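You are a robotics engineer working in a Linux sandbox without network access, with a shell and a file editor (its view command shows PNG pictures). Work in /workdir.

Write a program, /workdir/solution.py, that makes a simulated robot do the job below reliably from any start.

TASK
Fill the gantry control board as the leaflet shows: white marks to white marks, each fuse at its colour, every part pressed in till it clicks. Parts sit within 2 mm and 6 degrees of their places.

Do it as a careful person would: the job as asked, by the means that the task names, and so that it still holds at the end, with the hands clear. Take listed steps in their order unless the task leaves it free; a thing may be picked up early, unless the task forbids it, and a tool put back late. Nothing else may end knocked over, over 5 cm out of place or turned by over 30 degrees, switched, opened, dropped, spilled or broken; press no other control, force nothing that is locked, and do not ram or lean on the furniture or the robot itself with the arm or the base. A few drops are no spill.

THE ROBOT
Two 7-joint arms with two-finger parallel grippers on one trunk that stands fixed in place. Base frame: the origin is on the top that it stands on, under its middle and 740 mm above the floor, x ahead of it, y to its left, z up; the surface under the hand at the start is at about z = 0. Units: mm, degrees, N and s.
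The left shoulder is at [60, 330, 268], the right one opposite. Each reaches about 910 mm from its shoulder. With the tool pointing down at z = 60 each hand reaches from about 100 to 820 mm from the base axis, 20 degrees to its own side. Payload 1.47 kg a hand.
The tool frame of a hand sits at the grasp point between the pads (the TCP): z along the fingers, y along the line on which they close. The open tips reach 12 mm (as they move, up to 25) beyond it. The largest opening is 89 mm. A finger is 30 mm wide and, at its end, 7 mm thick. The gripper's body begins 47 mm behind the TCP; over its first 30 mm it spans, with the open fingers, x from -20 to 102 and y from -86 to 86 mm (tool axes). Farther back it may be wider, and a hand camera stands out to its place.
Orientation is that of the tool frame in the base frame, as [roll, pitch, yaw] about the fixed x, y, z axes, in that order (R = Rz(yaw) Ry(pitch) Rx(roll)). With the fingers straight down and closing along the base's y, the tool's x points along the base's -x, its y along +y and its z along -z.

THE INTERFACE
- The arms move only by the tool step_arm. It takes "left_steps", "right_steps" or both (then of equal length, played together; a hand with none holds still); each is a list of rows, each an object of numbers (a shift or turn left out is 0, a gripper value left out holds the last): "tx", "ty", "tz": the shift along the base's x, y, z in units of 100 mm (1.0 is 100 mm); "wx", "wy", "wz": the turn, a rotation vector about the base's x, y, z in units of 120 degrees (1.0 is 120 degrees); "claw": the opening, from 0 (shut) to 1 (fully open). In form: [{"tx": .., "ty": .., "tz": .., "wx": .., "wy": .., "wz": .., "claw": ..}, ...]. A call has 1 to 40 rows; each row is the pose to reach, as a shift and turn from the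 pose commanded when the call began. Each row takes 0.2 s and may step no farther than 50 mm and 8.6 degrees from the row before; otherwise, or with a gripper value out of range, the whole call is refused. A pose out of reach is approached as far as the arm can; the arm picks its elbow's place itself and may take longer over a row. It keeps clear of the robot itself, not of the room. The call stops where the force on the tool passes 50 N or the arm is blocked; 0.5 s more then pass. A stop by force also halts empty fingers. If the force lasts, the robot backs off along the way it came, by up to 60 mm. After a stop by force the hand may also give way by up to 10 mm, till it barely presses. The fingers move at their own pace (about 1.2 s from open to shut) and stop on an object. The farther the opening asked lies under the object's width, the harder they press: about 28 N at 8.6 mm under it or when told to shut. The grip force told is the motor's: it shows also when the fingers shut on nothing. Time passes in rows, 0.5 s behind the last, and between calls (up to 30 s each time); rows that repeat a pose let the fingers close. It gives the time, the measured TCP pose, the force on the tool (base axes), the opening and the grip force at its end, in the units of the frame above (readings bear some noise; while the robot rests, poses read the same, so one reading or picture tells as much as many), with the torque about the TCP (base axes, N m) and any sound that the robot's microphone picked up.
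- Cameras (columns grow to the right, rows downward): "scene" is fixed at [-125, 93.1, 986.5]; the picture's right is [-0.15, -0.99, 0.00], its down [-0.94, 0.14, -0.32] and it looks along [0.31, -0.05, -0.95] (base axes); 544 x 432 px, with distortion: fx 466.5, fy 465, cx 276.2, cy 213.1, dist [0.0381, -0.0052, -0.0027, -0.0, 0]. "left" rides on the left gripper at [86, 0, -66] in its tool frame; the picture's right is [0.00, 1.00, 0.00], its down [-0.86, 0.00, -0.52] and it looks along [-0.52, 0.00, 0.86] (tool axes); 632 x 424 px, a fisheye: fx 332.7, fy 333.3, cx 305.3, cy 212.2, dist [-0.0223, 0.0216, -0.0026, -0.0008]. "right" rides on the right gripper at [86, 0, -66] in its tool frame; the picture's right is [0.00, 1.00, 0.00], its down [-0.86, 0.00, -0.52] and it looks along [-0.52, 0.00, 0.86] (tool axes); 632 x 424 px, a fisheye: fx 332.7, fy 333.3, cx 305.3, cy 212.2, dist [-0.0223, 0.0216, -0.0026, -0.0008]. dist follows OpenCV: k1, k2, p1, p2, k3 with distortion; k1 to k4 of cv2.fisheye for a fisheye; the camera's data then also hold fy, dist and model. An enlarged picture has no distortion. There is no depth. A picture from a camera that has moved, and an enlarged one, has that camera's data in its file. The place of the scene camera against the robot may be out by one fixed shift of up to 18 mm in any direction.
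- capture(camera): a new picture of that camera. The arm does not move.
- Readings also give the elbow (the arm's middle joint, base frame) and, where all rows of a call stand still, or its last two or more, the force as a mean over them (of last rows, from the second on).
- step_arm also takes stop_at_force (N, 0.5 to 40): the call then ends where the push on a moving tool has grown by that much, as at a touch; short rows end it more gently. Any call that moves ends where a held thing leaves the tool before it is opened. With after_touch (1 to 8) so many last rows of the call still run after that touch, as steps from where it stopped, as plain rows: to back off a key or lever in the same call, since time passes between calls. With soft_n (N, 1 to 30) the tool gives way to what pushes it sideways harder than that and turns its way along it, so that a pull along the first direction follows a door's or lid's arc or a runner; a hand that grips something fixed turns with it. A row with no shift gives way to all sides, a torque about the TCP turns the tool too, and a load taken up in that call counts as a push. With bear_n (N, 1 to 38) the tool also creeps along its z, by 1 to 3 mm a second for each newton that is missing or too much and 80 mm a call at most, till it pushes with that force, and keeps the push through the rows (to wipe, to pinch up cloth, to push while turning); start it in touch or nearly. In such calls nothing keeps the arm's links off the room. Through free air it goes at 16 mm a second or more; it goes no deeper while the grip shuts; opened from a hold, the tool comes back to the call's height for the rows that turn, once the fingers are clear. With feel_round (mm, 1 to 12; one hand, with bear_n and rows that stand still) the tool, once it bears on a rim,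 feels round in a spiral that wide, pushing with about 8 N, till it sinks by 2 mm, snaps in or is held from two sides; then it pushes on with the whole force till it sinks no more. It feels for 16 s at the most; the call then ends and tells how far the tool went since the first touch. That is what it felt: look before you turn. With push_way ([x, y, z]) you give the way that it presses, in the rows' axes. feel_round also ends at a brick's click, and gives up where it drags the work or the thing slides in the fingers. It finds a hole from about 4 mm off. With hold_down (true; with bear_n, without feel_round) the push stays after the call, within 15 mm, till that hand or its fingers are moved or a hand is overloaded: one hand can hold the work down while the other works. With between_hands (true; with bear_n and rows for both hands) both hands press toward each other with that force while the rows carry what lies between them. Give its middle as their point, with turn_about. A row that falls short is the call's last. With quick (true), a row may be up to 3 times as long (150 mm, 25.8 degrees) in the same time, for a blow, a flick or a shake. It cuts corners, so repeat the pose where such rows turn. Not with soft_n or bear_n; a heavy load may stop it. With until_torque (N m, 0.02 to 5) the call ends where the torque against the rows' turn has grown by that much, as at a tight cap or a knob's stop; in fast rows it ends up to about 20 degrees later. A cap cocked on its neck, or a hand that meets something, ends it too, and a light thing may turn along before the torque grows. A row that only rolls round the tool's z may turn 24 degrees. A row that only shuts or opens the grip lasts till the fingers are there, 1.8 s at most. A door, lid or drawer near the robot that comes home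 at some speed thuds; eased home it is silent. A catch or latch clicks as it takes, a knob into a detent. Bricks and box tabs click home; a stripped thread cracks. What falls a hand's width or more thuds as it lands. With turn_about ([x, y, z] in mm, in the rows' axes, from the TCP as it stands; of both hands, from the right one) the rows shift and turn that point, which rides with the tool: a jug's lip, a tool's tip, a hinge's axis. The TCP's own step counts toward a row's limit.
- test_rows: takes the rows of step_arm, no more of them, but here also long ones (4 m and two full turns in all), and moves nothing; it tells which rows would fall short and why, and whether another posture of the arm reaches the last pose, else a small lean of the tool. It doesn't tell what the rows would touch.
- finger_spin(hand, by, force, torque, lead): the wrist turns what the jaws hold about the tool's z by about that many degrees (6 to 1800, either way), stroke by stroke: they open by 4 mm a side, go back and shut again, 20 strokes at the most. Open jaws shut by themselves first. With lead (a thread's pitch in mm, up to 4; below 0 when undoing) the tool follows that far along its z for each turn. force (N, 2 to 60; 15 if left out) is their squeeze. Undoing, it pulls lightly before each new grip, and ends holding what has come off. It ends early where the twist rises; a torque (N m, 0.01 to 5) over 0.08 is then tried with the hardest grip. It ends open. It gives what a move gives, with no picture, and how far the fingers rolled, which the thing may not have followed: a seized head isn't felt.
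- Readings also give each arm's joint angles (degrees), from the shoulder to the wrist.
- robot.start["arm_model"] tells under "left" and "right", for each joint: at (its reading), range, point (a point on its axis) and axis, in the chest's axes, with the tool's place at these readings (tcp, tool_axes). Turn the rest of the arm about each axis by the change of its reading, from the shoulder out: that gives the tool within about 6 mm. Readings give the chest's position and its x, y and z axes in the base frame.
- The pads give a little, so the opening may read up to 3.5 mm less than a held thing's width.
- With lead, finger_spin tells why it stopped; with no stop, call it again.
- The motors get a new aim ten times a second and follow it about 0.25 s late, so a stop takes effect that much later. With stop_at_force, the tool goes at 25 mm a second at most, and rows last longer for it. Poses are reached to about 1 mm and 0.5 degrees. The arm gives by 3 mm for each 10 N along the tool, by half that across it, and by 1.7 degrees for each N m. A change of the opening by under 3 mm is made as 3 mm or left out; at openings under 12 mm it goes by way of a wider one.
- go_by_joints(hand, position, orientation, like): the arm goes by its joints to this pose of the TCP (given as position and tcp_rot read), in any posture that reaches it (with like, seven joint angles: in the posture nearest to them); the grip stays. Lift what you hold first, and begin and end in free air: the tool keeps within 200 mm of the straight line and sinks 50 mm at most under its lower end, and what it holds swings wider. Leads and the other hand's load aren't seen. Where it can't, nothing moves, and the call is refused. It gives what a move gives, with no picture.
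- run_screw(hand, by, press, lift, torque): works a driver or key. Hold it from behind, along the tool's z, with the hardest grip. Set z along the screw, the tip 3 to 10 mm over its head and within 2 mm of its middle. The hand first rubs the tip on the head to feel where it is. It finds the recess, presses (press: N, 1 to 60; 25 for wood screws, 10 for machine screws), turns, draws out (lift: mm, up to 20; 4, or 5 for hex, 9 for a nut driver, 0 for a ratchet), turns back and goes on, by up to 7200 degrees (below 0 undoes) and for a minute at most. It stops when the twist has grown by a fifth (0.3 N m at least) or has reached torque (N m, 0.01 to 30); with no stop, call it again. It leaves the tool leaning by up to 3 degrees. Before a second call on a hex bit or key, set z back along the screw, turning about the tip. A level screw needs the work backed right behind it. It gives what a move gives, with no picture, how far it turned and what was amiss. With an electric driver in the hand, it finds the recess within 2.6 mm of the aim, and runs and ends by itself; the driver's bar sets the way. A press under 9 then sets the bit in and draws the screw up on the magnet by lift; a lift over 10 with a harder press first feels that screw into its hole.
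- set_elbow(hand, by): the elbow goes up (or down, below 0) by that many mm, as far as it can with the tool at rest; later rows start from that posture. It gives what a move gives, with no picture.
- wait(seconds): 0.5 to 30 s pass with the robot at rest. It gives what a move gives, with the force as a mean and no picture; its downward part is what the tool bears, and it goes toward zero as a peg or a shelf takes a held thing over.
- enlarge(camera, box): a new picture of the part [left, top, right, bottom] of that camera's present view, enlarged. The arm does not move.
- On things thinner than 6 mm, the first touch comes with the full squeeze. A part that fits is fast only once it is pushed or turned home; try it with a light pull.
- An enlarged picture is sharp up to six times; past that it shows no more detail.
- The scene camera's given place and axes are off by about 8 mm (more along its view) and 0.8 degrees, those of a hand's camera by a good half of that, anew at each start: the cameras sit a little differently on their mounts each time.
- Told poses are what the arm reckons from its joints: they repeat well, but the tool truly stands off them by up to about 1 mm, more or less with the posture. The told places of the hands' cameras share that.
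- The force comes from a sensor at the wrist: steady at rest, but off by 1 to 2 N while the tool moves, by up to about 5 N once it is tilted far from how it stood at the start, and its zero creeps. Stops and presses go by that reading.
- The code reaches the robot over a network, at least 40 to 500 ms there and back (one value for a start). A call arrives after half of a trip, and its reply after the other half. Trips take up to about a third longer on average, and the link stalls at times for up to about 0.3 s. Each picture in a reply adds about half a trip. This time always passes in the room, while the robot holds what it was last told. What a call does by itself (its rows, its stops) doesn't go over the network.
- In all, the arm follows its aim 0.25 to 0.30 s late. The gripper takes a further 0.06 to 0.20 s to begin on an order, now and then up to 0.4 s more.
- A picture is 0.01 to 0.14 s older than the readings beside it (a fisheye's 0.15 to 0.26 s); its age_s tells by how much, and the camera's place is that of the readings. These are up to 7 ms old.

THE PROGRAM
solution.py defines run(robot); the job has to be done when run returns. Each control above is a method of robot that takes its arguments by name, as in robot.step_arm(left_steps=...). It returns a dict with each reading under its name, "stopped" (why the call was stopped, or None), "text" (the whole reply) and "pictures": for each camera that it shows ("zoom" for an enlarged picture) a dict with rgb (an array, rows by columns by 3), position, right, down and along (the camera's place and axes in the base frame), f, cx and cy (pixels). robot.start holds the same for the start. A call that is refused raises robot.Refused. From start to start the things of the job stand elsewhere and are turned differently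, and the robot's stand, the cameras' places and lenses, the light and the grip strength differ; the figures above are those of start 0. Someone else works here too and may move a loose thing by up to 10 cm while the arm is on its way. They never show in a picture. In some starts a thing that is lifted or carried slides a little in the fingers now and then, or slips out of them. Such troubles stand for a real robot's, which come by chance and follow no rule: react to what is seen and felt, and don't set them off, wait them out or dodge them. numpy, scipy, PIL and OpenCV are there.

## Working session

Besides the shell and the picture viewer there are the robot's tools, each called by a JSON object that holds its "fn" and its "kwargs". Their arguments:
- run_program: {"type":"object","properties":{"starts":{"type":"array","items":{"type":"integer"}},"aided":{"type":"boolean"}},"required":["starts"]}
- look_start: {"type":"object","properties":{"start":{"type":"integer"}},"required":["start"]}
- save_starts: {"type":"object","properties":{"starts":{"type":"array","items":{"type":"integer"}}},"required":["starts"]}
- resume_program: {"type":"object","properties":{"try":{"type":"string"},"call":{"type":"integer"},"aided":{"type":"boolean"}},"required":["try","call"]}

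Start 0 reads:
time: 0.0
left_position: [348.7, 177.6, 352.3]
left_tcp_rot: [180.0, 0.0, 180.0]
left_ft_force: [0.0, 0.0, 0.0]
left_wrist_torque: [0.0, 0.0, 0.0]
left_gripper_width: 88.7
left_grip_force: 0.0
left_joint angles: [51.9, -31.0, -17.5, 123.6, -8.9, 86.3, -142.7]
left_elbow: [6.1, 424.9, 545.1]
right_position: [378.2, -101.2, 329.7]
right_tcp_rot: [-179.9, 0.2, -180.0]
right_ft_force: [0.0, 0.0, 0.0]
right_wrist_torque: [0.0, 0.0, 0.0]
right_gripper_width: 88.7
right_grip_force: 0.1
right_joint angles: [49.9, -17.4, -11.9, 117.6, -3.8, 79.4, -140.9]
right_elbow: [43.1, -366.0, 563.0]
chest position: [-0.0, -0.0, 267.9]
chest axes: [[1.0, 0.0, 0.0], [0.0, 1.0, 0.0], [0.0, 0.0, 1.0]]
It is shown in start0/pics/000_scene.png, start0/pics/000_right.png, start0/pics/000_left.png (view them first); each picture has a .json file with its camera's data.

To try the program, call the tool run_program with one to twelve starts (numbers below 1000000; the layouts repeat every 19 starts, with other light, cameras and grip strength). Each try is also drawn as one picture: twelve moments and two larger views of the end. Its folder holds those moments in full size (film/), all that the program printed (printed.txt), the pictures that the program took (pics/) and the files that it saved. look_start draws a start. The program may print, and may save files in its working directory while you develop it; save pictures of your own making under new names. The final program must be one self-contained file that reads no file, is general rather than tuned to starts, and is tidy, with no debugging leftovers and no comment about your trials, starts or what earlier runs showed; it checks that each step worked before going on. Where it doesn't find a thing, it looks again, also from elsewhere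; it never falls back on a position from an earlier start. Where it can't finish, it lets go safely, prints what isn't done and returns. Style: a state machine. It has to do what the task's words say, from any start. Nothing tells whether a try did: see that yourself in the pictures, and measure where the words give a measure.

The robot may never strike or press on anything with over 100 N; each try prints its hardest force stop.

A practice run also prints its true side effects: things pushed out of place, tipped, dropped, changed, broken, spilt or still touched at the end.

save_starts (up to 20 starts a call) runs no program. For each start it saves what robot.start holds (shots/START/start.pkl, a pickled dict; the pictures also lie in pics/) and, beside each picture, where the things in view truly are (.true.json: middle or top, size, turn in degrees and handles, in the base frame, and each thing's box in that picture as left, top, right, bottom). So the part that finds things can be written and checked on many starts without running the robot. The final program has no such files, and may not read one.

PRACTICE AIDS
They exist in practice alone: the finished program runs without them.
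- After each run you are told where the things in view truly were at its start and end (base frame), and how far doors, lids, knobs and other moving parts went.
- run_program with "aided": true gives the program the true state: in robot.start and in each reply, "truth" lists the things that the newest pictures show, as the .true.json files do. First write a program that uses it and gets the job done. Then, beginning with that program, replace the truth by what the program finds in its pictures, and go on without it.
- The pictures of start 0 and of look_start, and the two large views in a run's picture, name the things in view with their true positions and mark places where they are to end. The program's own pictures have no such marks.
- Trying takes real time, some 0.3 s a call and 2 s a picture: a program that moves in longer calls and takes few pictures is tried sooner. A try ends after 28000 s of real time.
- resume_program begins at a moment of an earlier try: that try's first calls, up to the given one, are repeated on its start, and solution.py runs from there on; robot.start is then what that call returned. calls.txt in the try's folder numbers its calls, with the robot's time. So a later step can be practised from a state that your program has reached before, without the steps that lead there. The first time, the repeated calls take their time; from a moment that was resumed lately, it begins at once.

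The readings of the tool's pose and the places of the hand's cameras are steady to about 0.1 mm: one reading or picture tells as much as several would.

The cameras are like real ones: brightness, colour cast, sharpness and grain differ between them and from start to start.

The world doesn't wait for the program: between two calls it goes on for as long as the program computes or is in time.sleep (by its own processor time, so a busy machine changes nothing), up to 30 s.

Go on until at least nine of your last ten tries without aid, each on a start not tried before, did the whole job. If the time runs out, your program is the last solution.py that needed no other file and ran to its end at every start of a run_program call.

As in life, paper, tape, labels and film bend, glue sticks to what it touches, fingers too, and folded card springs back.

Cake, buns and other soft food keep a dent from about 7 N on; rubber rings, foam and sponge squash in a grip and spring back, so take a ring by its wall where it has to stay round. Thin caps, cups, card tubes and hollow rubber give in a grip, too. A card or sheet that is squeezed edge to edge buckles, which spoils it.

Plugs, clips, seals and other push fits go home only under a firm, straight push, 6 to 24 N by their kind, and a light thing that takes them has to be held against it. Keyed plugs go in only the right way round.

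```bash
cd /workdir; ls -laR . | head -50; cat start0/pics/*.json; nproc; free -g; python3 -c "import cv2, scipy, numpy; print(cv2.__version__, scipy.__version__, numpy.__version__)"
```

```text
.:
total 16
drwxr-xr-x  4 agent agent 4096 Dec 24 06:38 .
drwxr-xr-x 22 root  root  4096 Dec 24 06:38 ..
drwxr-xr-x  2 agent agent 4096 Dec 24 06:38 pics
drwxr-xr-x  3 agent agent 4096 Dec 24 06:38 start0

./pics:
total 8
drwxr-xr-x 2 agent agent 4096 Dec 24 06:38 .
drwxr-xr-x 4 agent agent 4096 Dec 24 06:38 ..

./start0:
total 12
drwxr-xr-x 3 agent agent 4096 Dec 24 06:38 .
drwxr-xr-x 4 agent agent 4096 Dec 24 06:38 ..
drwxr-xr-x 2 agent agent 4096 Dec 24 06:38 pics

./start0/pics:
total 1192
drwxr-xr-x 2 agent agent   4096 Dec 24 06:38 .
drwxr-xr-x 3 agent agent   4096 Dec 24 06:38 ..
-rw-r--r-- 1 agent agent    272 Jan  1  1970 000_left.json
-rw-r--r-- 1 agent agent 417192 Jan  1  1970 000_left.png
-rw-r--r-- 1 agent agent    273 Jan  1  1970 000_right.json
-rw-r--r-- 1 agent agent 407469 Jan  1  1970 000_right.png
-rw-r--r-- 1 agent agent    273 Jan  1  1970 000_scene.json
-rw-r--r-- 1 agent agent 370022 Jan  1  1970 000_scene.png
{"position": [262.8, 177.4, 418.5], "right": [0.0011, 1.0, -0.0009], "down": [0.8558, -0.0005, 0.5173], "along": [0.5173, -0.0012, -0.8558], "f": 332.7, "cx": 305.3, "cy": 212.2, "fy": 333.3, "dist": [-0.0223, 0.0216, -0.0026, -0.0008], "model": "fisheye", "age_s": 0.155}{"position": [291.9, -100.1, 395.8], "right": [-0.0002, 1.0, -0.0012], "down": [0.8546, 0.0008, 0.5194], "along": [0.5194, -0.0009, -0.8546], "f": 332.7, "cx": 305.3, "cy": 212.2, "fy": 333.3, "dist": [-0.0223, 0.0216, -0.0026, -0.0008], "model": "fisheye", "age_s": 0.239}{"position": [-125.0, 93.1, 986.5], "right": [-0.1474, -0.9891, 0.0], "down": [-0.9383, 0.1398, -0.3162], "along":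 [0.3127, -0.0466, -0.9487], "f": 466.5, "cx": 276.2, "cy": 213.1, "fy": 465.0, "dist": [0.0381, -0.0052, -0.0027, -0.0, 0], "model": "radial", "age_s": 0.108}2
               total        used        free      shared  buff/cache   available
Mem:               3           0           3           0           0           3
Swap:              0           0           0
4.12.0 1.16.1 2.3.5
```

View /workdir/start0/pics/000_scene.png

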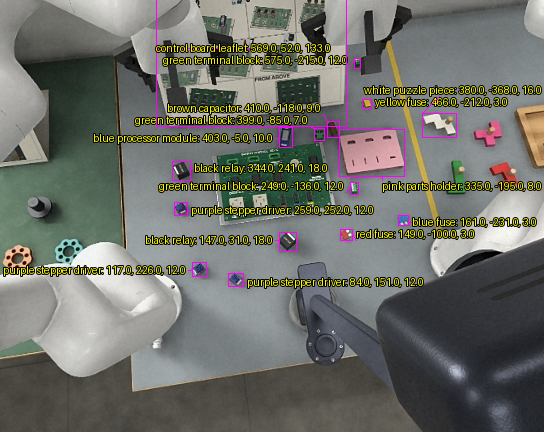

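View /workdir/start0/pics/000_right.png

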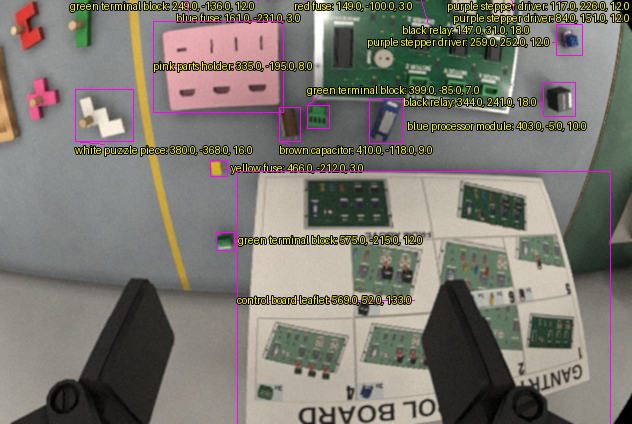

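View /workdir/start0/pics/000_left.png

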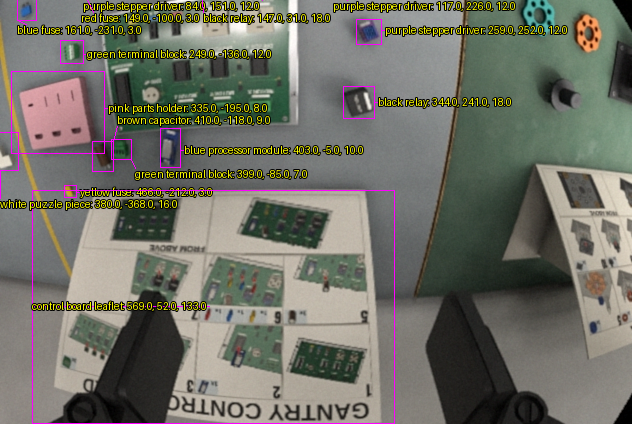

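{"fn": "save_starts", "kwargs": {"starts": [0,1,2,3,4,5,6,7,8,9,10,11,12,13,14,15,16,17,18]}}

```text
shots/0: start.pkl, pics/000_scene.true.json, pics/000_right.true.json, pics/000_left.true.json
shots/1: start.pkl, pics/000_scene.true.json, pics/000_right.true.json, pics/000_left.true.json
shots/2: start.pkl, pics/000_scene.true.json, pics/000_right.true.json, pics/000_left.true.json
shots/3: start.pkl, pics/000_scene.true.json, pics/000_right.true.json, pics/000_left.true.json
shots/4: start.pkl, pics/000_scene.true.json, pics/000_right.true.json, pics/000_left.true.json
shots/5: start.pkl, pics/000_scene.true.json, pics/000_right.true.json, pics/000_left.true.json
shots/6: start.pkl, pics/000_scene.true.json, pics/000_right.true.json, pics/000_left.true.json
shots/7: start.pkl, pics/000_scene.true.json, pics/000_right.true.json, pics/000_left.true.json
shots/8: start.pkl, pics/000_scene.true.json, pics/000_right.true.json, pics/000_left.true.json
shots/9: start.pkl, pics/000_scene.true.json, pics/000_right.true.json, pics/000_left.true.json
shots/10: start.pkl, pics/000_scene.true.json, pics/000_right.true.json, pics/000_left.true.json
shots/11: start.pkl, pics/000_scene.true.json, pics/000_right.true.json, pics/000_left.true.json
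shots/12: start.pkl, pics/000_scene.true.json, pics/000_right.true.json, pics/000_left.true.json
shots/13: start.pkl, pics/000_scene.true.json, pics/000_right.true.json, pics/000_left.true.json
shots/14: start.pkl, pics/000_scene.true.json, pics/000_right.true.json, pics/000_left.true.json
shots/15: start.pkl, pics/000_scene.true.json, pics/000_right.true.json, pics/000_left.true.json
shots/16: start.pkl, pics/000_scene.true.json, pics/000_right.true.json, pics/000_left.true.json
shots/17: start.pkl, pics/000_scene.true.json, pics/000_right.true.json, pics/000_left.true.json
shots/18: start.pkl, pics/000_scene.true.json, pics/000_right.true.json, pics/000_left.true.json
```

{"fn": "look_start", "kwargs": {"start": 1}}

```text
time: 0.0
left_position: [388.0, 517.6, 255.8]
left_tcp_rot: [-179.7, 0.1, -179.6]
left_ft_force: [0.0, 0.0, 0.0]
left_wrist_torque: [0.0, 0.0, 0.0]
left_gripper_width: 89.0
left_grip_force: 0.1
left_joint angles: [-48.9, -19.5, 16.8, 131.1, 6.4, 67.9, 145.0]
left_elbow: [38.1, 281.9, 561.0]
right_position: [462.3, 20.3, 298.8]
right_tcp_rot: [180.0, 0.0, -180.0]
right_ft_force: [0.0, 0.0, 0.0]
right_wrist_torque: [0.0, 0.0, 0.0]
right_gripper_width: 89.0
right_grip_force: 0.0
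right_joint angles: [32.2, 10.9, 9.9, 92.1, -1.9, 77.2, -137.6]
right_elbow: [144.9, -266.1, 545.9]
chest position: [-0.0, 0.1, 268.1]
chest axes: [[1.0, 0.0, 0.0], [0.0, 1.0, 0.0], [0.0, 0.0, 1.0]]
pictures: runs/002_start1/pics/000_scene.png, runs/002_start1/pics/000_right.png, runs/002_start1/pics/000_left.png
```

```bash
cd /workdir; ls shots/0 shots/0/pics; cat shots/0/pics/000_scene.true.json; echo; python3 -c "
import pickle
d=pickle.load(open('shots/0/start.pkl','rb'))
for k,v in d.items():
    if k=='pictures':
        for c,p in v.items(): print(c,{a:(b.shape if a=='rgb' else b) for a,b in p.items()})
    else: print(k,repr(v))
"
```

```text
shots/0:
pics
start.pkl

shots/0/pics:
000_left.json
000_left.png
000_left.true.json
000_right.json
000_right.png
000_right.true.json
000_scene.json
000_scene.png
000_scene.true.json
{"time_s": 0.0, "things": [{"name": "purple stepper driver", "centre": [117.0, 226.0, 12.0], "size": [20.0, 23.0, 23.0], "yaw": -151.0, "tilt": 0, "foot_top_z": [0.0, 23.0], "box": [192, 262, 206, 276]}, {"name": "green terminal block", "centre": [575.0, -215.0, 12.0], "size": [22.0, 13.0, 24.0], "yaw": 99.0, "tilt": 0, "foot_top_z": [0.0, 24.0], "box": [354, 58, 360, 68]}, {"name": "purple stepper driver", "centre": [84.0, 151.0, 12.0], "size": [20.0, 23.0, 23.0], "yaw": -47.0, "tilt": 0, "foot_top_z": [0.0, 23.0], "box": [228, 273, 243, 286]}, {"name": "green terminal block", "centre": [249.0, -136.0, 12.0], "size": [22.0, 13.0, 24.0], "yaw": 177.0, "tilt": 0, "foot_top_z": [0.0, 24.0], "box": [350, 182, 358, 194]}, {"name": "purple stepper driver", "centre": [259.0, 252.0, 12.0], "size": [20.0, 23.0, 23.0], "yaw": -65.0, "tilt": 0, "foot_top_z": [0.0, 23.0], "box": [174, 202, 187, 215]}, {"name": "green terminal block", "centre": [399.0, -85.0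, 7.0], "size": [22.0, 13.0, 24.0], "yaw": 83.0, "tilt": 90, "foot_top_z": [0.0, 13.0], "box": [314, 128, 324, 140]}, {"name": "red fuse", "centre": [149.0, -100.0, 3.0], "size": [5.0, 19.0, 20.0], "yaw": 109.0, "tilt": 90, "foot_top_z": [0.0, 5.0], "box": [340, 229, 352, 240]}, {"name": "blue fuse", "centre": [161.0, -231.0, 3.0], "size": [5.0, 19.0, 20.0], "yaw": 3.0, "tilt": 90, "foot_top_z": [0.0, 5.0], "box": [398, 215, 408, 225]}, {"name": "yellow fuse", "centre": [466.0, -212.0, 3.0], "size": [5.0, 19.0, 20.0], "yaw": -87.0, "tilt": 90, "foot_top_z": [0.0, 5.0], "box": [362, 99, 371, 108]}, {"name": "black relay", "centre": [344.0, 241.0, 18.0], "size": [27.0, 27.0, 35.0], "yaw": -160.0, "tilt": 0, "foot_top_z": [0.0, 35.0], "box": [172, 161, 190, 180]}, {"name": "black relay", "centre": [147.0, 31.0, 18.0], "size": [27.0, 27.0, 35.0], "yaw": 35.0, "tilt": 0, "foot_top_z": [0.0, 35.0], "box": [279, 232, 296, 251]}, {"name": "blue processor module", "centre": [403.0, -5.0, 10.0], "size": [22.0, 50.0, 19.0], "yaw": -108.0, "tilt": 0, "foot_top_z": [0.0, 19.0], "box": [279, 127, 292, 147]}, {"name": "brown capacitor", "centre": [410.0, -118.0, 9.0], "size": [18.0, 18.0, 39.0], "yaw": -81.0, "tilt": 90, "foot_top_z": [0.0, 18.0], "box": [327, 121, 339, 137]}, {"name": "pink parts holder", "centre": [335.0, -195.0, 8.0], "size": [132.0, 96.0, 16.0], "yaw": -90.0, "tilt": 0, "foot_top_z": [0.0, 16.0], "box": [339, 129, 404, 176]}, {"name": "control board leaflet", "centre": [569.0, 52.0, 133.0], "size": [420.0, 193.0, 265.0], "yaw": -90.0, "tilt": 0, "foot_top_z": [0.0, 265.0], "box": [156, -10, 346, 126]}, {"name": "white puzzle piece", "centre": [380.0, -368.0, 16.0], "size": [59.0, 59.0, 32.0], "yaw": 96.0, "tilt": 0, "foot_top_z": [0.0, 32.0], "box": [422, 113, 456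, 137]}]}
stopped None
text 'time: 0.0\nleft_position: [348.7, 177.6, 352.3]\nleft_tcp_rot: [180.0, 0.0, 180.0]\nleft_ft_force: [0.0, 0.0, 0.0]\nleft_wrist_torque: [0.0, 0.0, 0.0]\nleft_gripper_width: 88.7\nleft_grip_force: 0.0\nleft_joint angles: [51.9, -31.0, -17.5, 123.6, -8.9, 86.3, -142.7]\nleft_elbow: [6.1, 424.9, 545.1]\nright_position: [378.2, -101.2, 329.7]\nright_tcp_rot: [-179.9, 0.2, -180.0]\nright_ft_force: [0.0, 0.0, 0.0]\nright_wrist_torque: [0.0, 0.0, 0.0]\nright_gripper_width: 88.7\nright_grip_force: 0.1\nright_joint angles: [49.9, -17.4, -11.9, 117.6, -3.8, 79.4, -140.9]\nright_elbow: [43.1, -366.0, 563.0]\nchest position: [-0.0, -0.0, 267.9]\nchest axes: [[1.0, 0.0, 0.0], [0.0, 1.0, 0.0], [0.0, 0.0, 1.0]]'
time 0.0
left_position [348.7, 177.6, 352.3]
left_tcp_rot [180.0, 0.0, 180.0]
left_ft_force [0.0, 0.0, 0.0]
left_wrist_torque [0.0, 0.0, 0.0]
left_gripper_width 88.7
left_grip_force 0.0
left_joint angles [51.9, -31.0, -17.5, 123.6, -8.9, 86.3, -142.7]
left_elbow [6.1, 424.9, 545.1]
right_position [378.2, -101.2, 329.7]
right_tcp_rot [-179.9, 0.2, -180.0]
right_ft_force [0.0, 0.0, 0.0]
right_wrist_torque [0.0, 0.0, 0.0]
right_gripper_width 88.7
right_grip_force 0.1
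right_joint angles [49.9, -17.4, -11.9, 117.6, -3.8, 79.4, -140.9]
right_elbow [43.1, -366.0, 563.0]
chest position [-0.0, -0.0, 267.9]
chest axes [[1.0, 0.0, 0.0], [0.0, 1.0, 0.0], [0.0, 0.0, 1.0]]
scene {'position': array([-125. ,   93.1,  986.5]), 'right': array([-0.1474, -0.9891,  0.    ]), 'down': array([-0.9383,  0.1398, -0.3162]), 'along': array([ 0.3127, -0.0466, -0.9487]), 'f': 466.5, 'cx': 276.2, 'cy': 213.1, 'fy': 465.0, 'dist': array([ 0.0381, -0.0052, -0.0027, -0.    ,  0.    ]), 'model': 'radial', 'age_s': 0.108, 'rgb': (432, 544, 3)}
right {'position': array([ 291.9, -100.1,  395.8]), 'right': array([-2.0e-04,  1.0e+00, -1.2e-03]), 'down': array([8.546e-01, 8.000e-04, 5.194e-01]), 'along': array([ 0.5194, -0.0009, -0.8546]), 'f': 332.7, 'cx': 305.3, 'cy': 212.2, 'fy': 333.3, 'dist': array([-0.0223,  0.0216, -0.0026, -0.0008]), 'model': 'fisheye', 'age_s': 0.239, 'rgb': (424, 632, 3)}
left {'position': array([262.8, 177.4, 418.5]), 'right': array([ 1.1e-03,  1.0e+00, -9.0e-04]), 'down': array([ 8.558e-01, -5.000e-04,  5.173e-01]), 'along': array([ 0.5173, -0.0012, -0.8558]), 'f': 332.7, 'cx': 305.3, 'cy': 212.2, 'fy': 333.3, 'dist': array([-0.0223,  0.0216, -0.0026, -0.0008]), 'model': 'fisheye', 'age_s': 0.155, 'rgb': (424, 632, 3)}
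arm_model {'left': {'at': [51.88, -31.04, -17.47, 123.62, -8.9, 86.25, -142.66], 'range': [[-175.0, 175.0], [-116.0, 118.0], [-175.0, 175.0], [-3.0, 181.0], [-175.0, 175.0], [-95.0, 178.0], [-175.0, 175.0]], 'point': [[60.0, 330.0, 0.0], [60.0, 330.0, 0.0], [-33.2, 448.8, 251.1], [5.6, 424.8, 276.9], [288.5, 223.9, 331.1], [288.5, 223.9, 331.1], [348.9, 177.7, 234.1]], 'axis': [[0.0, 0.0, -1.0], [0.7867, 0.6173, 0.0], [0.3183, -0.4056, -0.8568], [0.5917, 0.7912, -0.1548], [-0.793, 0.6057, 0.0649], [0.607, 0.7947, -0.0005], [-0.0001, 0.0007, 1.0]], 'slides': [False, False, False, False, False, False, False], 'tcp': [348.9, 177.6, 84.3], 'tool_axes': [[-1.0, 0.0005, -0.0001], [0.0005, 1.0, -0.0007], [0.0001, -0.0007, -1.0]]}, 'right': {'at': [49.87, -17.39, -11.93, 117.55, -3.76, 79.41, -140.86], 'range': [[-175.0, 175.0], [-116.0, 118.0], [-175.0, 175.0], [-3.0, 181.0], [-175.0, 175.0], [-95.0, 178.0], [-175.0, 175.0]], 'point': [[60.0, -330.0, 0.0], [60.0, -330.0, 0.0], [3.6, -396.9, 279.6], [43.5, -366.5, 295.0], [318.7, -148.8, 308.6], [318.7, -148.8, 308.6], [377.9, -101.0, 211.8]], 'axis': [[0.0, 0.0, 1.0], [-0.7645, 0.6446, 0.0], [-0.1926, -0.2285, 0.9543], [-0.6209, 0.7815, 0.0618], [0.7628, 0.6205, -0.1822], [-0.6314, 0.7754, -0.0028], [0.003, -0.0012, -1.0]], 'slides': [False, False, False, False, False, False, False], 'tcp': [378.4, -101.1, 62.0], 'tool_axes': [[-1.0, -0.0003, -0.003], [-0.0003, 1.0, -0.0012], [0.003, -0.0012, -1.0]]}}
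```

View /workdir/runs/002_start1/pics/000_scene.png

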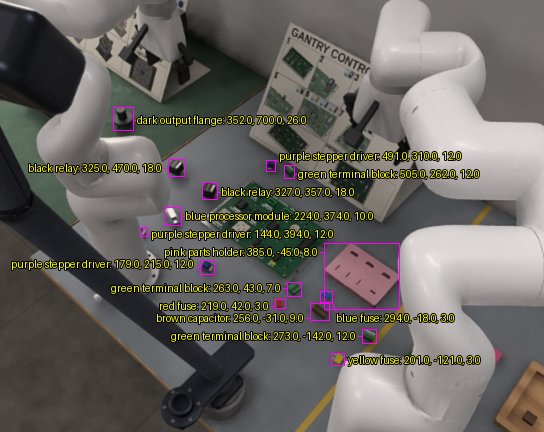

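```bash
cd /workdir; mkdir -p dev viz; cat > dev/tab.py <<'E'
import json,pickle,numpy as np
for s in range(19):
    d=pickle.load(open(f'shots/{s}/start.pkl','rb'))
    th={}
    for c in ['scene','left','right']:
        for t in json.load(open(f'shots/{s}/pics/000_{c}.true.json'))['things']:
            th[(t['name'],tuple(t['centre']))]=t
    print('==',s,'L',d['left_position'],'R',d['right_position'],'cam',d['pictures']['scene']['position'],d['pictures']['scene']['along'], d['chest position'])
    out=[]
    for k in sorted(th):
        t=th[k]
        out.append(f"{t['name'].split()[-1][:4]}{t['name'][0]}({t['centre'][0]:.0f},{t['centre'][1]:.0f},{t['centre'][2]:.0f};y{t['yaw']:.0f},t{t['tilt']})")
    print(' '.join(out))
E
python3 dev/tab.py
python3 - <<'E'
import pickle,numpy as np,cv2
ims=[pickle.load(open(f'/workdir/shots/{s}/start.pkl','rb'))['pictures']['scene']['rgb'] for s in range(19)]
print([i.shape for i in ims])
for k in range(0,19,9):
    sub=[cv2.resize(i,(544,432)) for i in ims[k:k+9]]
    while len(sub)<9: sub.append(np.zeros_like(sub[0]))
    cv2.imwrite(f'/workdir/viz/scenes{k}.png',np.vstack([np.hstack(sub[i:i+3]) for i in (0,3,6)])[:,:,::-1])
E
```

```text
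== 0 L [348.7, 177.6, 352.3] R [378.2, -101.2, 329.7] cam [-125.    93.1  986.5] [ 0.3127 -0.0466 -0.9487] [-0.0, -0.0, 267.9]
relab(147,31,18;y35,t0) relab(344,241,18;y-160,t0) fuseb(161,-231,3;y3,t90) modub(403,-5,10;y-108,t0) capab(410,-118,9;y-81,t90) leafc(569,52,133;y-90,t0) blocg(249,-136,12;y177,t0) blocg(399,-85,7;y83,t90) blocg(575,-215,12;y99,t0) holdp(335,-195,8;y-90,t0) drivp(84,151,12;y-47,t0) drivp(117,226,12;y-151,t0) drivp(259,252,12;y-65,t0) fuser(149,-100,3;y109,t90) piecw(380,-368,16;y96,t0) fusey(466,-212,3;y-87,t90)
== 1 L [388.0, 517.6, 255.8] R [462.3, 20.3, 298.8] cam [-257.9 -346.6 1061.8] [ 0.4696  0.4105 -0.7817] [-0.0, 0.1, 268.1]
relab(325,470,18;y13,t0) relab(327,357,18;y24,t0) fuseb(294,-18,3;y7,t90) modub(224,374,10;y157,t0) capab(256,-31,9;y-1,t90) fland(352,700,26;y-80,t0) blocg(263,43,7;y-7,t90) blocg(273,-142,12;y102,t0) blocg(505,262,12;y79,t0) holdp(385,-45,8;y-90,t0) drivp(144,394,12;y19,t0) drivp(179,215,12;y16,t0) drivp(491,310,12;y-59,t0) fuser(219,42,3;y139,t90) disct(246,646,5;y-58,t0) fusey(201,-121,3;y-80,t90)
== 2 L [414.6, 205.1, 259.3] R [357.0, -161.0, 346.6] cam [ 83.1 727.  722. ] [ 0.2833 -0.6651 -0.691 ] [-0.1, -0.0, 268.1]
relab(297,292,18;y-50,t0) relab(311,236,18;y-142,t0) fuseb(364,-93,6;y90,t97) modub(337,373,10;y-17,t0) capab(456,-259,9;y26,t90) leafc(576,56,133;y-91,t0) blocg(140,-220,12;y13,t0) blocg(404,-42,12;y135,t0) blocg(411,86,12;y-14,t0) holdp(335,-195,8;y-90,t0) drivp(164,160,12;y71,t0) drivp(228,242,12;y150,t0) drivp(358,300,12;y-124,t0) fuser(230,-127,3;y-50,t90) piecw(380,-368,16;y96,t0) fusey(466,-204,3;y54,t90)
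== 3 L [440.6, 254.5, 323.9] R [379.5, -96.5, 293.6] cam [-106.9  354.2  823.9] [ 0.4515 -0.2916 -0.8433] [-0.1, -0.1, 268.0]
relab(184,131,18;y30,t0) relab(370,276,18;y-155,t0) fuseb(434,-15,3;y-148,t90) modub(28,139,10;y153,t0) capab(406,-267,9;y-91,t90) leafc(579,36,133;y-90,t0) blocg(372,-113,7;y-177,t90) blocg(382,-160,12;y168,t0) blocg(391,22,12;y-139,t0) holdp(216,-232,8;y-64,t0) drivp(124,221,12;y46,t0) drivp(183,56,12;y-152,t0) drivp(441,289,12;y-100,t0) fuser(244,48,15;y84,t90) piecw(380,-368,16;y96,t0) fusey(237,-132,10;y159,t90)
== 4 L [503.7, 358.9, 287.4] R [511.8, -60.8, 275.8] cam [-112.6   70.4 1002.6] [ 0.4462  0.0048 -0.8949] [-0.1, -0.0, 268.1]
relab(239,209,18;y-5,t0) relab(301,215,18;y177,t0) fuseb(246,-140,3;y121,t90) modub(483,329,10;y140,t0) capab(438,-80,9;y39,t90) leafc(577,33,133;y-90,t0) fland(302,550,26;y-80,t0) blocg(403,-23,7;y89,t90) blocg(426,-159,12;y-113,t0) blocg(449,-266,12;y97,t0) holdp(335,-195,8;y-90,t0) drivp(167,234,12;y119,t0) drivp(368,275,12;y-123,t0) drivp(424,258,12;y77,t0) fuser(132,13,3;y177,t90) fusey(153,-71,3;y-120,t90)
== 5 L [406.0, 223.6, 326.5] R [435.6, -155.6, 245.8] cam [-253.6 -459.8 1086.5] [ 0.4602  0.4115 -0.7867] [-0.0, 0.1, 267.9]
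relab(233,235,18;y97,t0) relab(418,97,18;y-18,t0) fuseb(191,-156,3;y145,t90) modub(113,-18,10;y125,t0) capab(423,35,9;y-162,t90) leafc(573,78,133;y-92,t0) blocg(122,57,12;y-170,t0) blocg(201,-116,12;y-103,t0) blocg(442,-41,12;y-24,t0) holdp(388,-232,8;y-84,t0) drivp(193,296,12;y165,t0) drivp(355,313,12;y-16,t0) drivp(399,-83,12;y90,t0) fuser(327,-95,5;y90,t88) piecw(380,-368,16;y96,t0) fusey(435,-152,3;y-3,t90)
== 6 L [426.5, 180.1, 251.4] R [365.8, -141.8, 306.0] cam [-27.3  45.9 998.4] [ 0.2307 -0.0016 -0.973 ] [0.0, 0.1, 268.2]
relab(155,27,18;y-21,t0) relab(198,-81,18;y177,t0) fuseb(413,-202,3;y91,t90) modub(541,209,10;y106,t0) capab(419,-38,9;y-120,t90) leafc(550,-50,133;y-93,t0) blocg(132,-108,12;y116,t0) blocg(176,-150,12;y30,t0) blocg(324,-305,12;y42,t0) holdp(333,-192,8;y-91,t0) drivp(276,260,12;y58,t0) drivp(302,203,12;y92,t0) drivp(377,206,12;y-88,t0) fuser(387,-124,12;y-158,t114) piecw(380,-368,16;y96,t0) fusey(412,-168,3;y-63,t90)
== 7 L [355.1, 164.9, 330.8] R [431.8, -167.2, 303.6] cam [-103.  -300.2  881.1] [ 0.3972  0.3795 -0.8356] [-0.1, 0.1, 267.9]
relab(221,237,18;y-107,t0) relab(360,256,18;y98,t0) fuseb(449,-230,3;y100,t90) modub(337,363,10;y-145,t0) capab(218,-111,9;y179,t90) leafc(621,48,133;y-91,t0) blocg(236,-298,12;y-48,t0) blocg(291,-161,12;y135,t0) blocg(475,-43,12;y38,t0) holdp(385,-195,8;y-90,t0) drivp(206,307,12;y-68,t0) drivp(276,221,12;y-140,t0) drivp(470,6,12;y-80,t0) fuser(511,-202,3;y-121,t90) piecw(430,-368,16;y96,t0) fusey(307,-258,3;y178,t90)
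== 8 L [404.1, 451.7, 290.0] R [454.4, 85.6, 259.6] cam [-24.4 716.7 767.2] [ 0.4147 -0.5252 -0.7431] [0.2, 0.1, 267.8]
relab(150,402,18;y-94,t0) relab(319,431,18;y30,t0) fuseb(338,61,8;y90,t126) modub(434,384,10;y-53,t0) capab(202,-56,9;y170,t90) leafc(607,128,133;y-89,t0) fland(352,700,26;y-80,t0) blocg(240,47,12;y-63,t0) blocg(466,145,12;y179,t0) blocg(560,-120,12;y-26,t0) holdp(385,-45,8;y-90,t0) drivp(183,269,12;y-90,t0) drivp(245,354,12;y112,t0) drivp(334,371,12;y17,t0) fuser(401,76,15;y108,t90) fusey(461,87,3;y17,t90)
== 9 L [358.7, 156.3, 335.3] R [425.2, -183.3, 296.2] cam [-71.2 129.2 928.7] [ 0.4301 -0.1313 -0.8932] [-0.1, 0.0, 268.1]
relab(172,221,18;y-2,t0) relab(417,238,18;y-179,t0) fuseb(155,-174,3;y-57,t90) modub(282,271,10;y-168,t0) capab(202,-239,9;y-26,t90) leafc(564,40,133;y-90,t0) blocg(84,-26,12;y-132,t0) blocg(265,-179,7;y-77,t90) blocg(413,-264,12;y-66,t0) holdp(335,-195,8;y-90,t0) drivp(327,309,12;y8,t0) drivp(393,114,12;y21,t0) drivp(403,-93,12;y169,t0) fuser(243,-75,15;y65,t90) piecw(380,-368,16;y96,t0) fusey(227,-146,3;y-110,t90)
== 10 L [508.8, 424.2, 269.2] R [390.1, -35.9, 332.5] cam [-204.9 -297.8  890.4] [ 0.4311  0.4867 -0.7598] [-0.0, 0.1, 268.0]
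relab(122,221,18;y117,t0) relab(325,370,18;y136,t0) fuseb(171,-1,3;y95,t90) modub(144,126,10;y23,t0) capab(141,-6,9;y-86,t90) leafc(534,75,133;y-90,t0) fland(302,600,26;y-80,t0) blocg(233,-256,12;y-86,t0) blocg(403,-8,7;y101,t90) blocg(404,232,12;y-155,t0) holdp(335,-145,8;y-90,t0) drivp(219,368,12;y177,t0) drivp(367,296,12;y140,t0) drivp(505,360,12;y71,t0) fuser(350,-24,15;y87,t90) fusey(190,-140,3;y123,t90)
== 11 L [363.6, 146.2, 351.2] R [665.3, -330.0, 216.1] cam [  15.3 -469.2  917.3] [ 0.3612  0.5025 -0.7855] [-0.1, 0.2, 268.0]
relab(113,258,18;y-75,t0) relab(179,64,18;y93,t0) fuseb(545,-214,3;y23,t90) modub(223,299,10;y61,t0) capab(233,1,9;y60,t90) blocg(396,-304,12;y160,t0) blocg(474,-51,12;y-173,t0) blocg(491,-273,12;y93,t0) holdp(399,-185,8;y-88,t0) piecp(390,-475,16;y176,t0) drivp(247,-29,12;y-146,t0) drivp(354,202,12;y-26,t0) drivp(503,283,12;y-67,t0) fuser(480,-141,3;y-176,t90) piecw(430,-368,16;y96,t0) fusey(375,-194,19;y-88,t0)
== 12 L [413.6, 489.4, 323.1] R [390.7, 32.0, 306.6] cam [-317.7 -351.4  662.1] [ 0.5155  0.6251 -0.5861] [0.1, -0.1, 268.1]
relab(278,496,18;y35,t0) relab(314,379,18;y16,t0) fuseb(345,81,3;y-89,t90) modub(54,448,10;y133,t0) capab(116,-93,9;y114,t90) leafc(504,207,133;y-88,t0) fland(252,700,26;y-80,t0) blocg(79,232,12;y113,t0) blocg(92,123,12;y-109,t0) blocg(143,65,7;y-80,t90) holdp(175,-41,8;y-65,t0) drivp(234,372,12;y-178,t0) drivp(322,439,12;y77,t0) drivp(361,370,12;y34,t0) fuser(300,58,7;y92,t64) fusey(235,-22,3;y36,t90)
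== 13 L [423.8, 185.7, 270.1] R [360.1, -153.7, 349.1] cam [ 11.4  69.  955.6] [ 0.2789 -0.073  -0.9575] [0.0, -0.0, 268.1]
relab(272,268,18;y-168,t0) relab(426,201,18;y31,t0) fuseb(138,-130,3;y-20,t90) modub(90,59,10;y-105,t0) capab(414,-191,9;y23,t90) leafc(562,52,133;y-90,t0) blocg(102,-235,12;y-3,t0) blocg(203,-163,12;y-155,t0) blocg(432,-121,12;y-145,t0) holdp(335,-195,8;y-90,t0) drivp(153,86,12;y9,t0) drivp(186,209,12;y81,t0) drivp(351,304,12;y60,t0) fuser(212,-224,3;y-110,t90) piecw(380,-368,16;y96,t0) fusey(257,-310,3;y-146,t90)
== 14 L [376.9, 108.3, 327.8] R [405.8, -222.4, 312.0] cam [118.4 681.6 700.7] [ 0.2825 -0.6835 -0.6731] [0.1, 0.0, 267.9]
relab(171,83,18;y-144,t0) relab(420,313,18;y136,t0) fuseb(259,-240,3;y-24,t90) modub(481,35,10;y-132,t0) capab(490,-221,9;y141,t90) leafc(630,51,133;y-91,t0) blocg(385,-107,12;y-46,t0) blocg(459,-65,12;y-29,t0) blocg(489,-269,12;y-50,t0) holdp(385,-195,8;y-90,t0) drivp(196,135,12;y-40,t0) drivp(290,300,12;y122,t0) drivp(403,250,12;y-115,t0) fuser(300,-148,3;y171,t90) piecw(430,-368,16;y96,t0) fusey(386,-297,3;y-99,t90)
== 15 L [376.7, 107.1, 332.6] R [446.1, -288.0, 242.5] cam [  -8.4  -81.4 1010.6] [ 0.2512  0.0964 -0.9631] [0.1, -0.1, 267.9]
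relab(127,92,18;y164,t0) relab(237,321,18;y163,t0) fuseb(178,-307,3;y-52,t90) modub(441,43,10;y-45,t0) capab(402,-298,9;y85,t90) blocg(170,-125,12;y-2,t0) blocg(181,-62,7;y78,t90) blocg(440,-168,12;y-65,t0) holdp(335,-195,8;y-90,t0) piecp(340,-475,16;y176,t0) drivp(374,273,12;y-66,t0) drivp(394,204,12;y-146,t0) drivp(420,-102,12;y179,t0) fuser(246,-121,3;y126,t90) piecw(380,-368,16;y96,t0) fusey(160,-170,3;y-160,t90)
== 16 L [345.4, 308.4, 334.1] R [385.7, -71.5, 292.5] cam [-117.3 -224.   867.1] [ 0.4014  0.3531 -0.8451] [-0.2, 0.0, 268.1]
relab(165,190,18;y-44,t0) relab(287,374,18;y-9,t0) fuseb(276,-107,3;y-175,t90) modub(227,193,10;y118,t0) capab(418,-182,9;y-5,t90) leafc(629,58,133;y-89,t0) blocg(142,-57,12;y7,t0) blocg(263,-175,12;y-77,t0) blocg(479,147,12;y111,t0) holdp(385,-95,8;y-90,t0) drivp(176,75,12;y-64,t0) drivp(349,328,12;y52,t0) drivp(383,435,12;y5,t0) fuser(273,56,15;y23,t90) piecw(430,-268,16;y96,t0) fusey(188,26,3;y-66,t90)
== 17 L [374.4, 272.6, 343.2] R [383.8, -72.8, 296.8] cam [-2.280e+01 -3.000e-01  1.001e+03] [ 0.3305  0.0772 -0.9406] [-0.2, -0.0, 268.0]
relab(286,344,18;y1,t0) relab(488,128,18;y33,t0) fuseb(464,-88,3;y-155,t90) modub(216,372,10;y-161,t0) capab(204,-135,9;y157,t90) leafc(628,125,133;y-92,t0) blocg(230,73,12;y-170,t0) blocg(252,-242,12;y-77,t0) blocg(547,-222,12;y-64,t0) holdp(385,-145,8;y-90,t0) drivp(188,178,12;y133,t0) drivp(363,260,12;y-98,t0) drivp(413,341,12;y-53,t0) fuser(300,-96,3;y21,t90) piecw(430,-318,16;y96,t0) fusey(361,-153,19;y-90,t0)
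== 18 L [409.5, 493.2, 251.3] R [462.9, 5.2, 262.1] cam [  20.1  214.5 1016.5] [ 0.1984 -0.0265 -0.9798] [-0.2, 0.1, 268.1]
relab(229,318,18;y-4,t0) relab(340,401,18;y-38,t0) fuseb(330,-31,9;y-32,t138) modub(153,426,10;y-107,t0) capab(491,78,9;y56,t90) leafc(604,89,133;y-90,t0) fland(352,650,26;y-80,t0) blocg(172,81,12;y130,t0) blocg(187,-49,12;y-104,t0) blocg(464,-120,12;y-53,t0) holdp(385,-95,8;y-90,t0) drivp(178,349,12;y-52,t0) drivp(204,167,12;y4,t0) drivp(409,443,12;y10,t0) fuser(216,9,3;y142,t90) fusey(314,-110,3;y143,t90)
[(432, 544, 3), (432, 544, 3), (432, 544, 3), (432, 544, 3), (432, 544, 3), (432, 544, 3), (432, 544, 3), (432, 544, 3), (432, 544, 3), (432, 544, 3), (432, 544, 3), (432, 544, 3), (432, 544, 3), (432, 544, 3), (432, 544, 3), (432, 544, 3), (432, 544, 3), (432, 544, 3), (432, 544, 3)]
```

View /workdir/viz/scenes0.png

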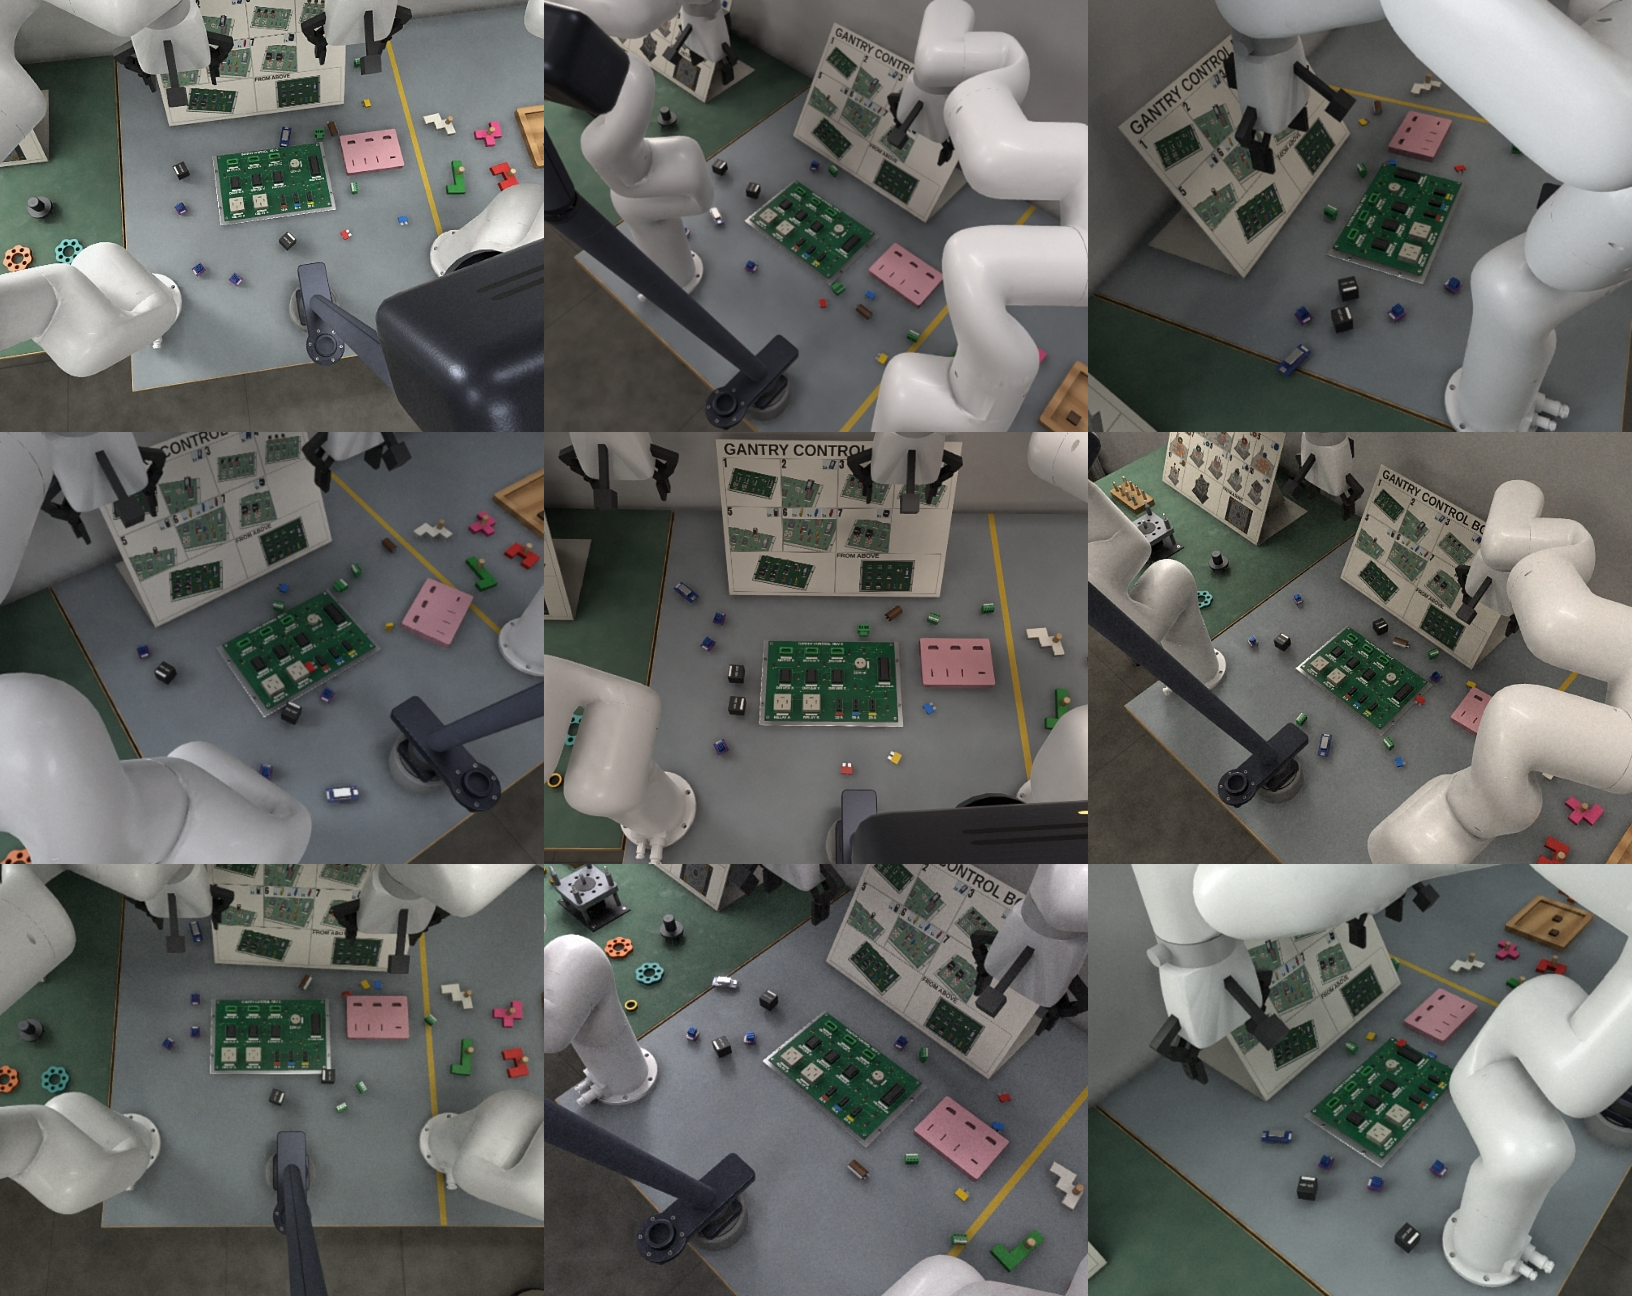

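View /workdir/viz/scenes9.png

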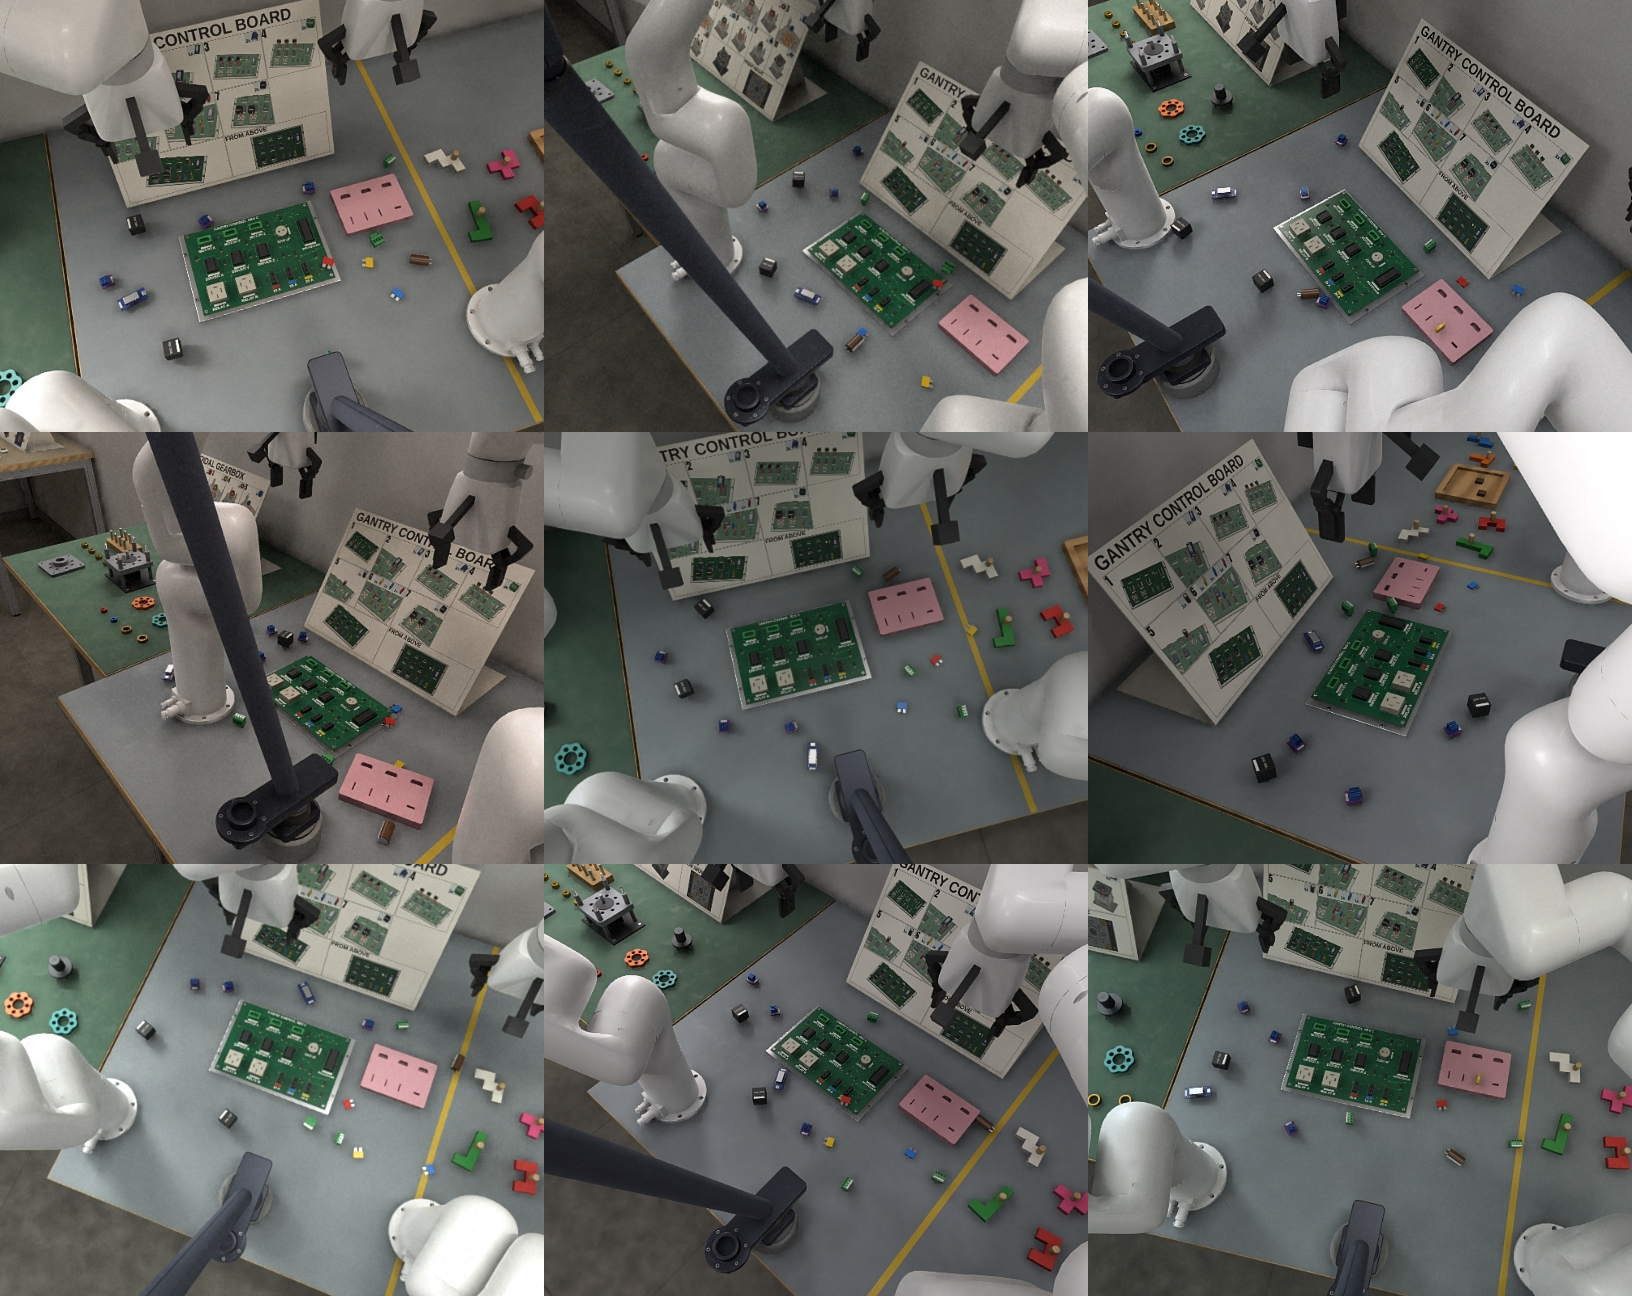

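```bash
cd /workdir; cat > solution.py <<'E'
import numpy as np, pickle, cv2
def run(robot):
    print([k for k in robot.start.keys()])
    print(robot.start.get('truth'))
    print([m for m in dir(robot) if not m.startswith('_')])
    def sv(n,r):
        for c,p in r['pictures'].items():
            print(n,c,{a:(b.shape if a=='rgb' else b) for a,b in p.items()})
        print(r['text'])
    sv('leaf',robot.enlarge(camera='scene',box=[160,0,420,175]))
    sv('leaf',robot.enlarge(camera='scene',box=[170,20,300,120]))
    sv('board',robot.enlarge(camera='scene',box=[210,195,370,305]))
    sv('hold',robot.enlarge(camera='scene',box=[340,160,460,270]))
    r=robot.step_arm(left_steps=[{'tx':-0.4},{'tx':-0.8},{'tx':-1.2}])
    sv('mv',r)
    sv('cap',robot.capture(camera='left'))
    sv('cap',robot.enlarge(camera='left',box=[0,100,200,300]))
E
```

```text
(no output)
```

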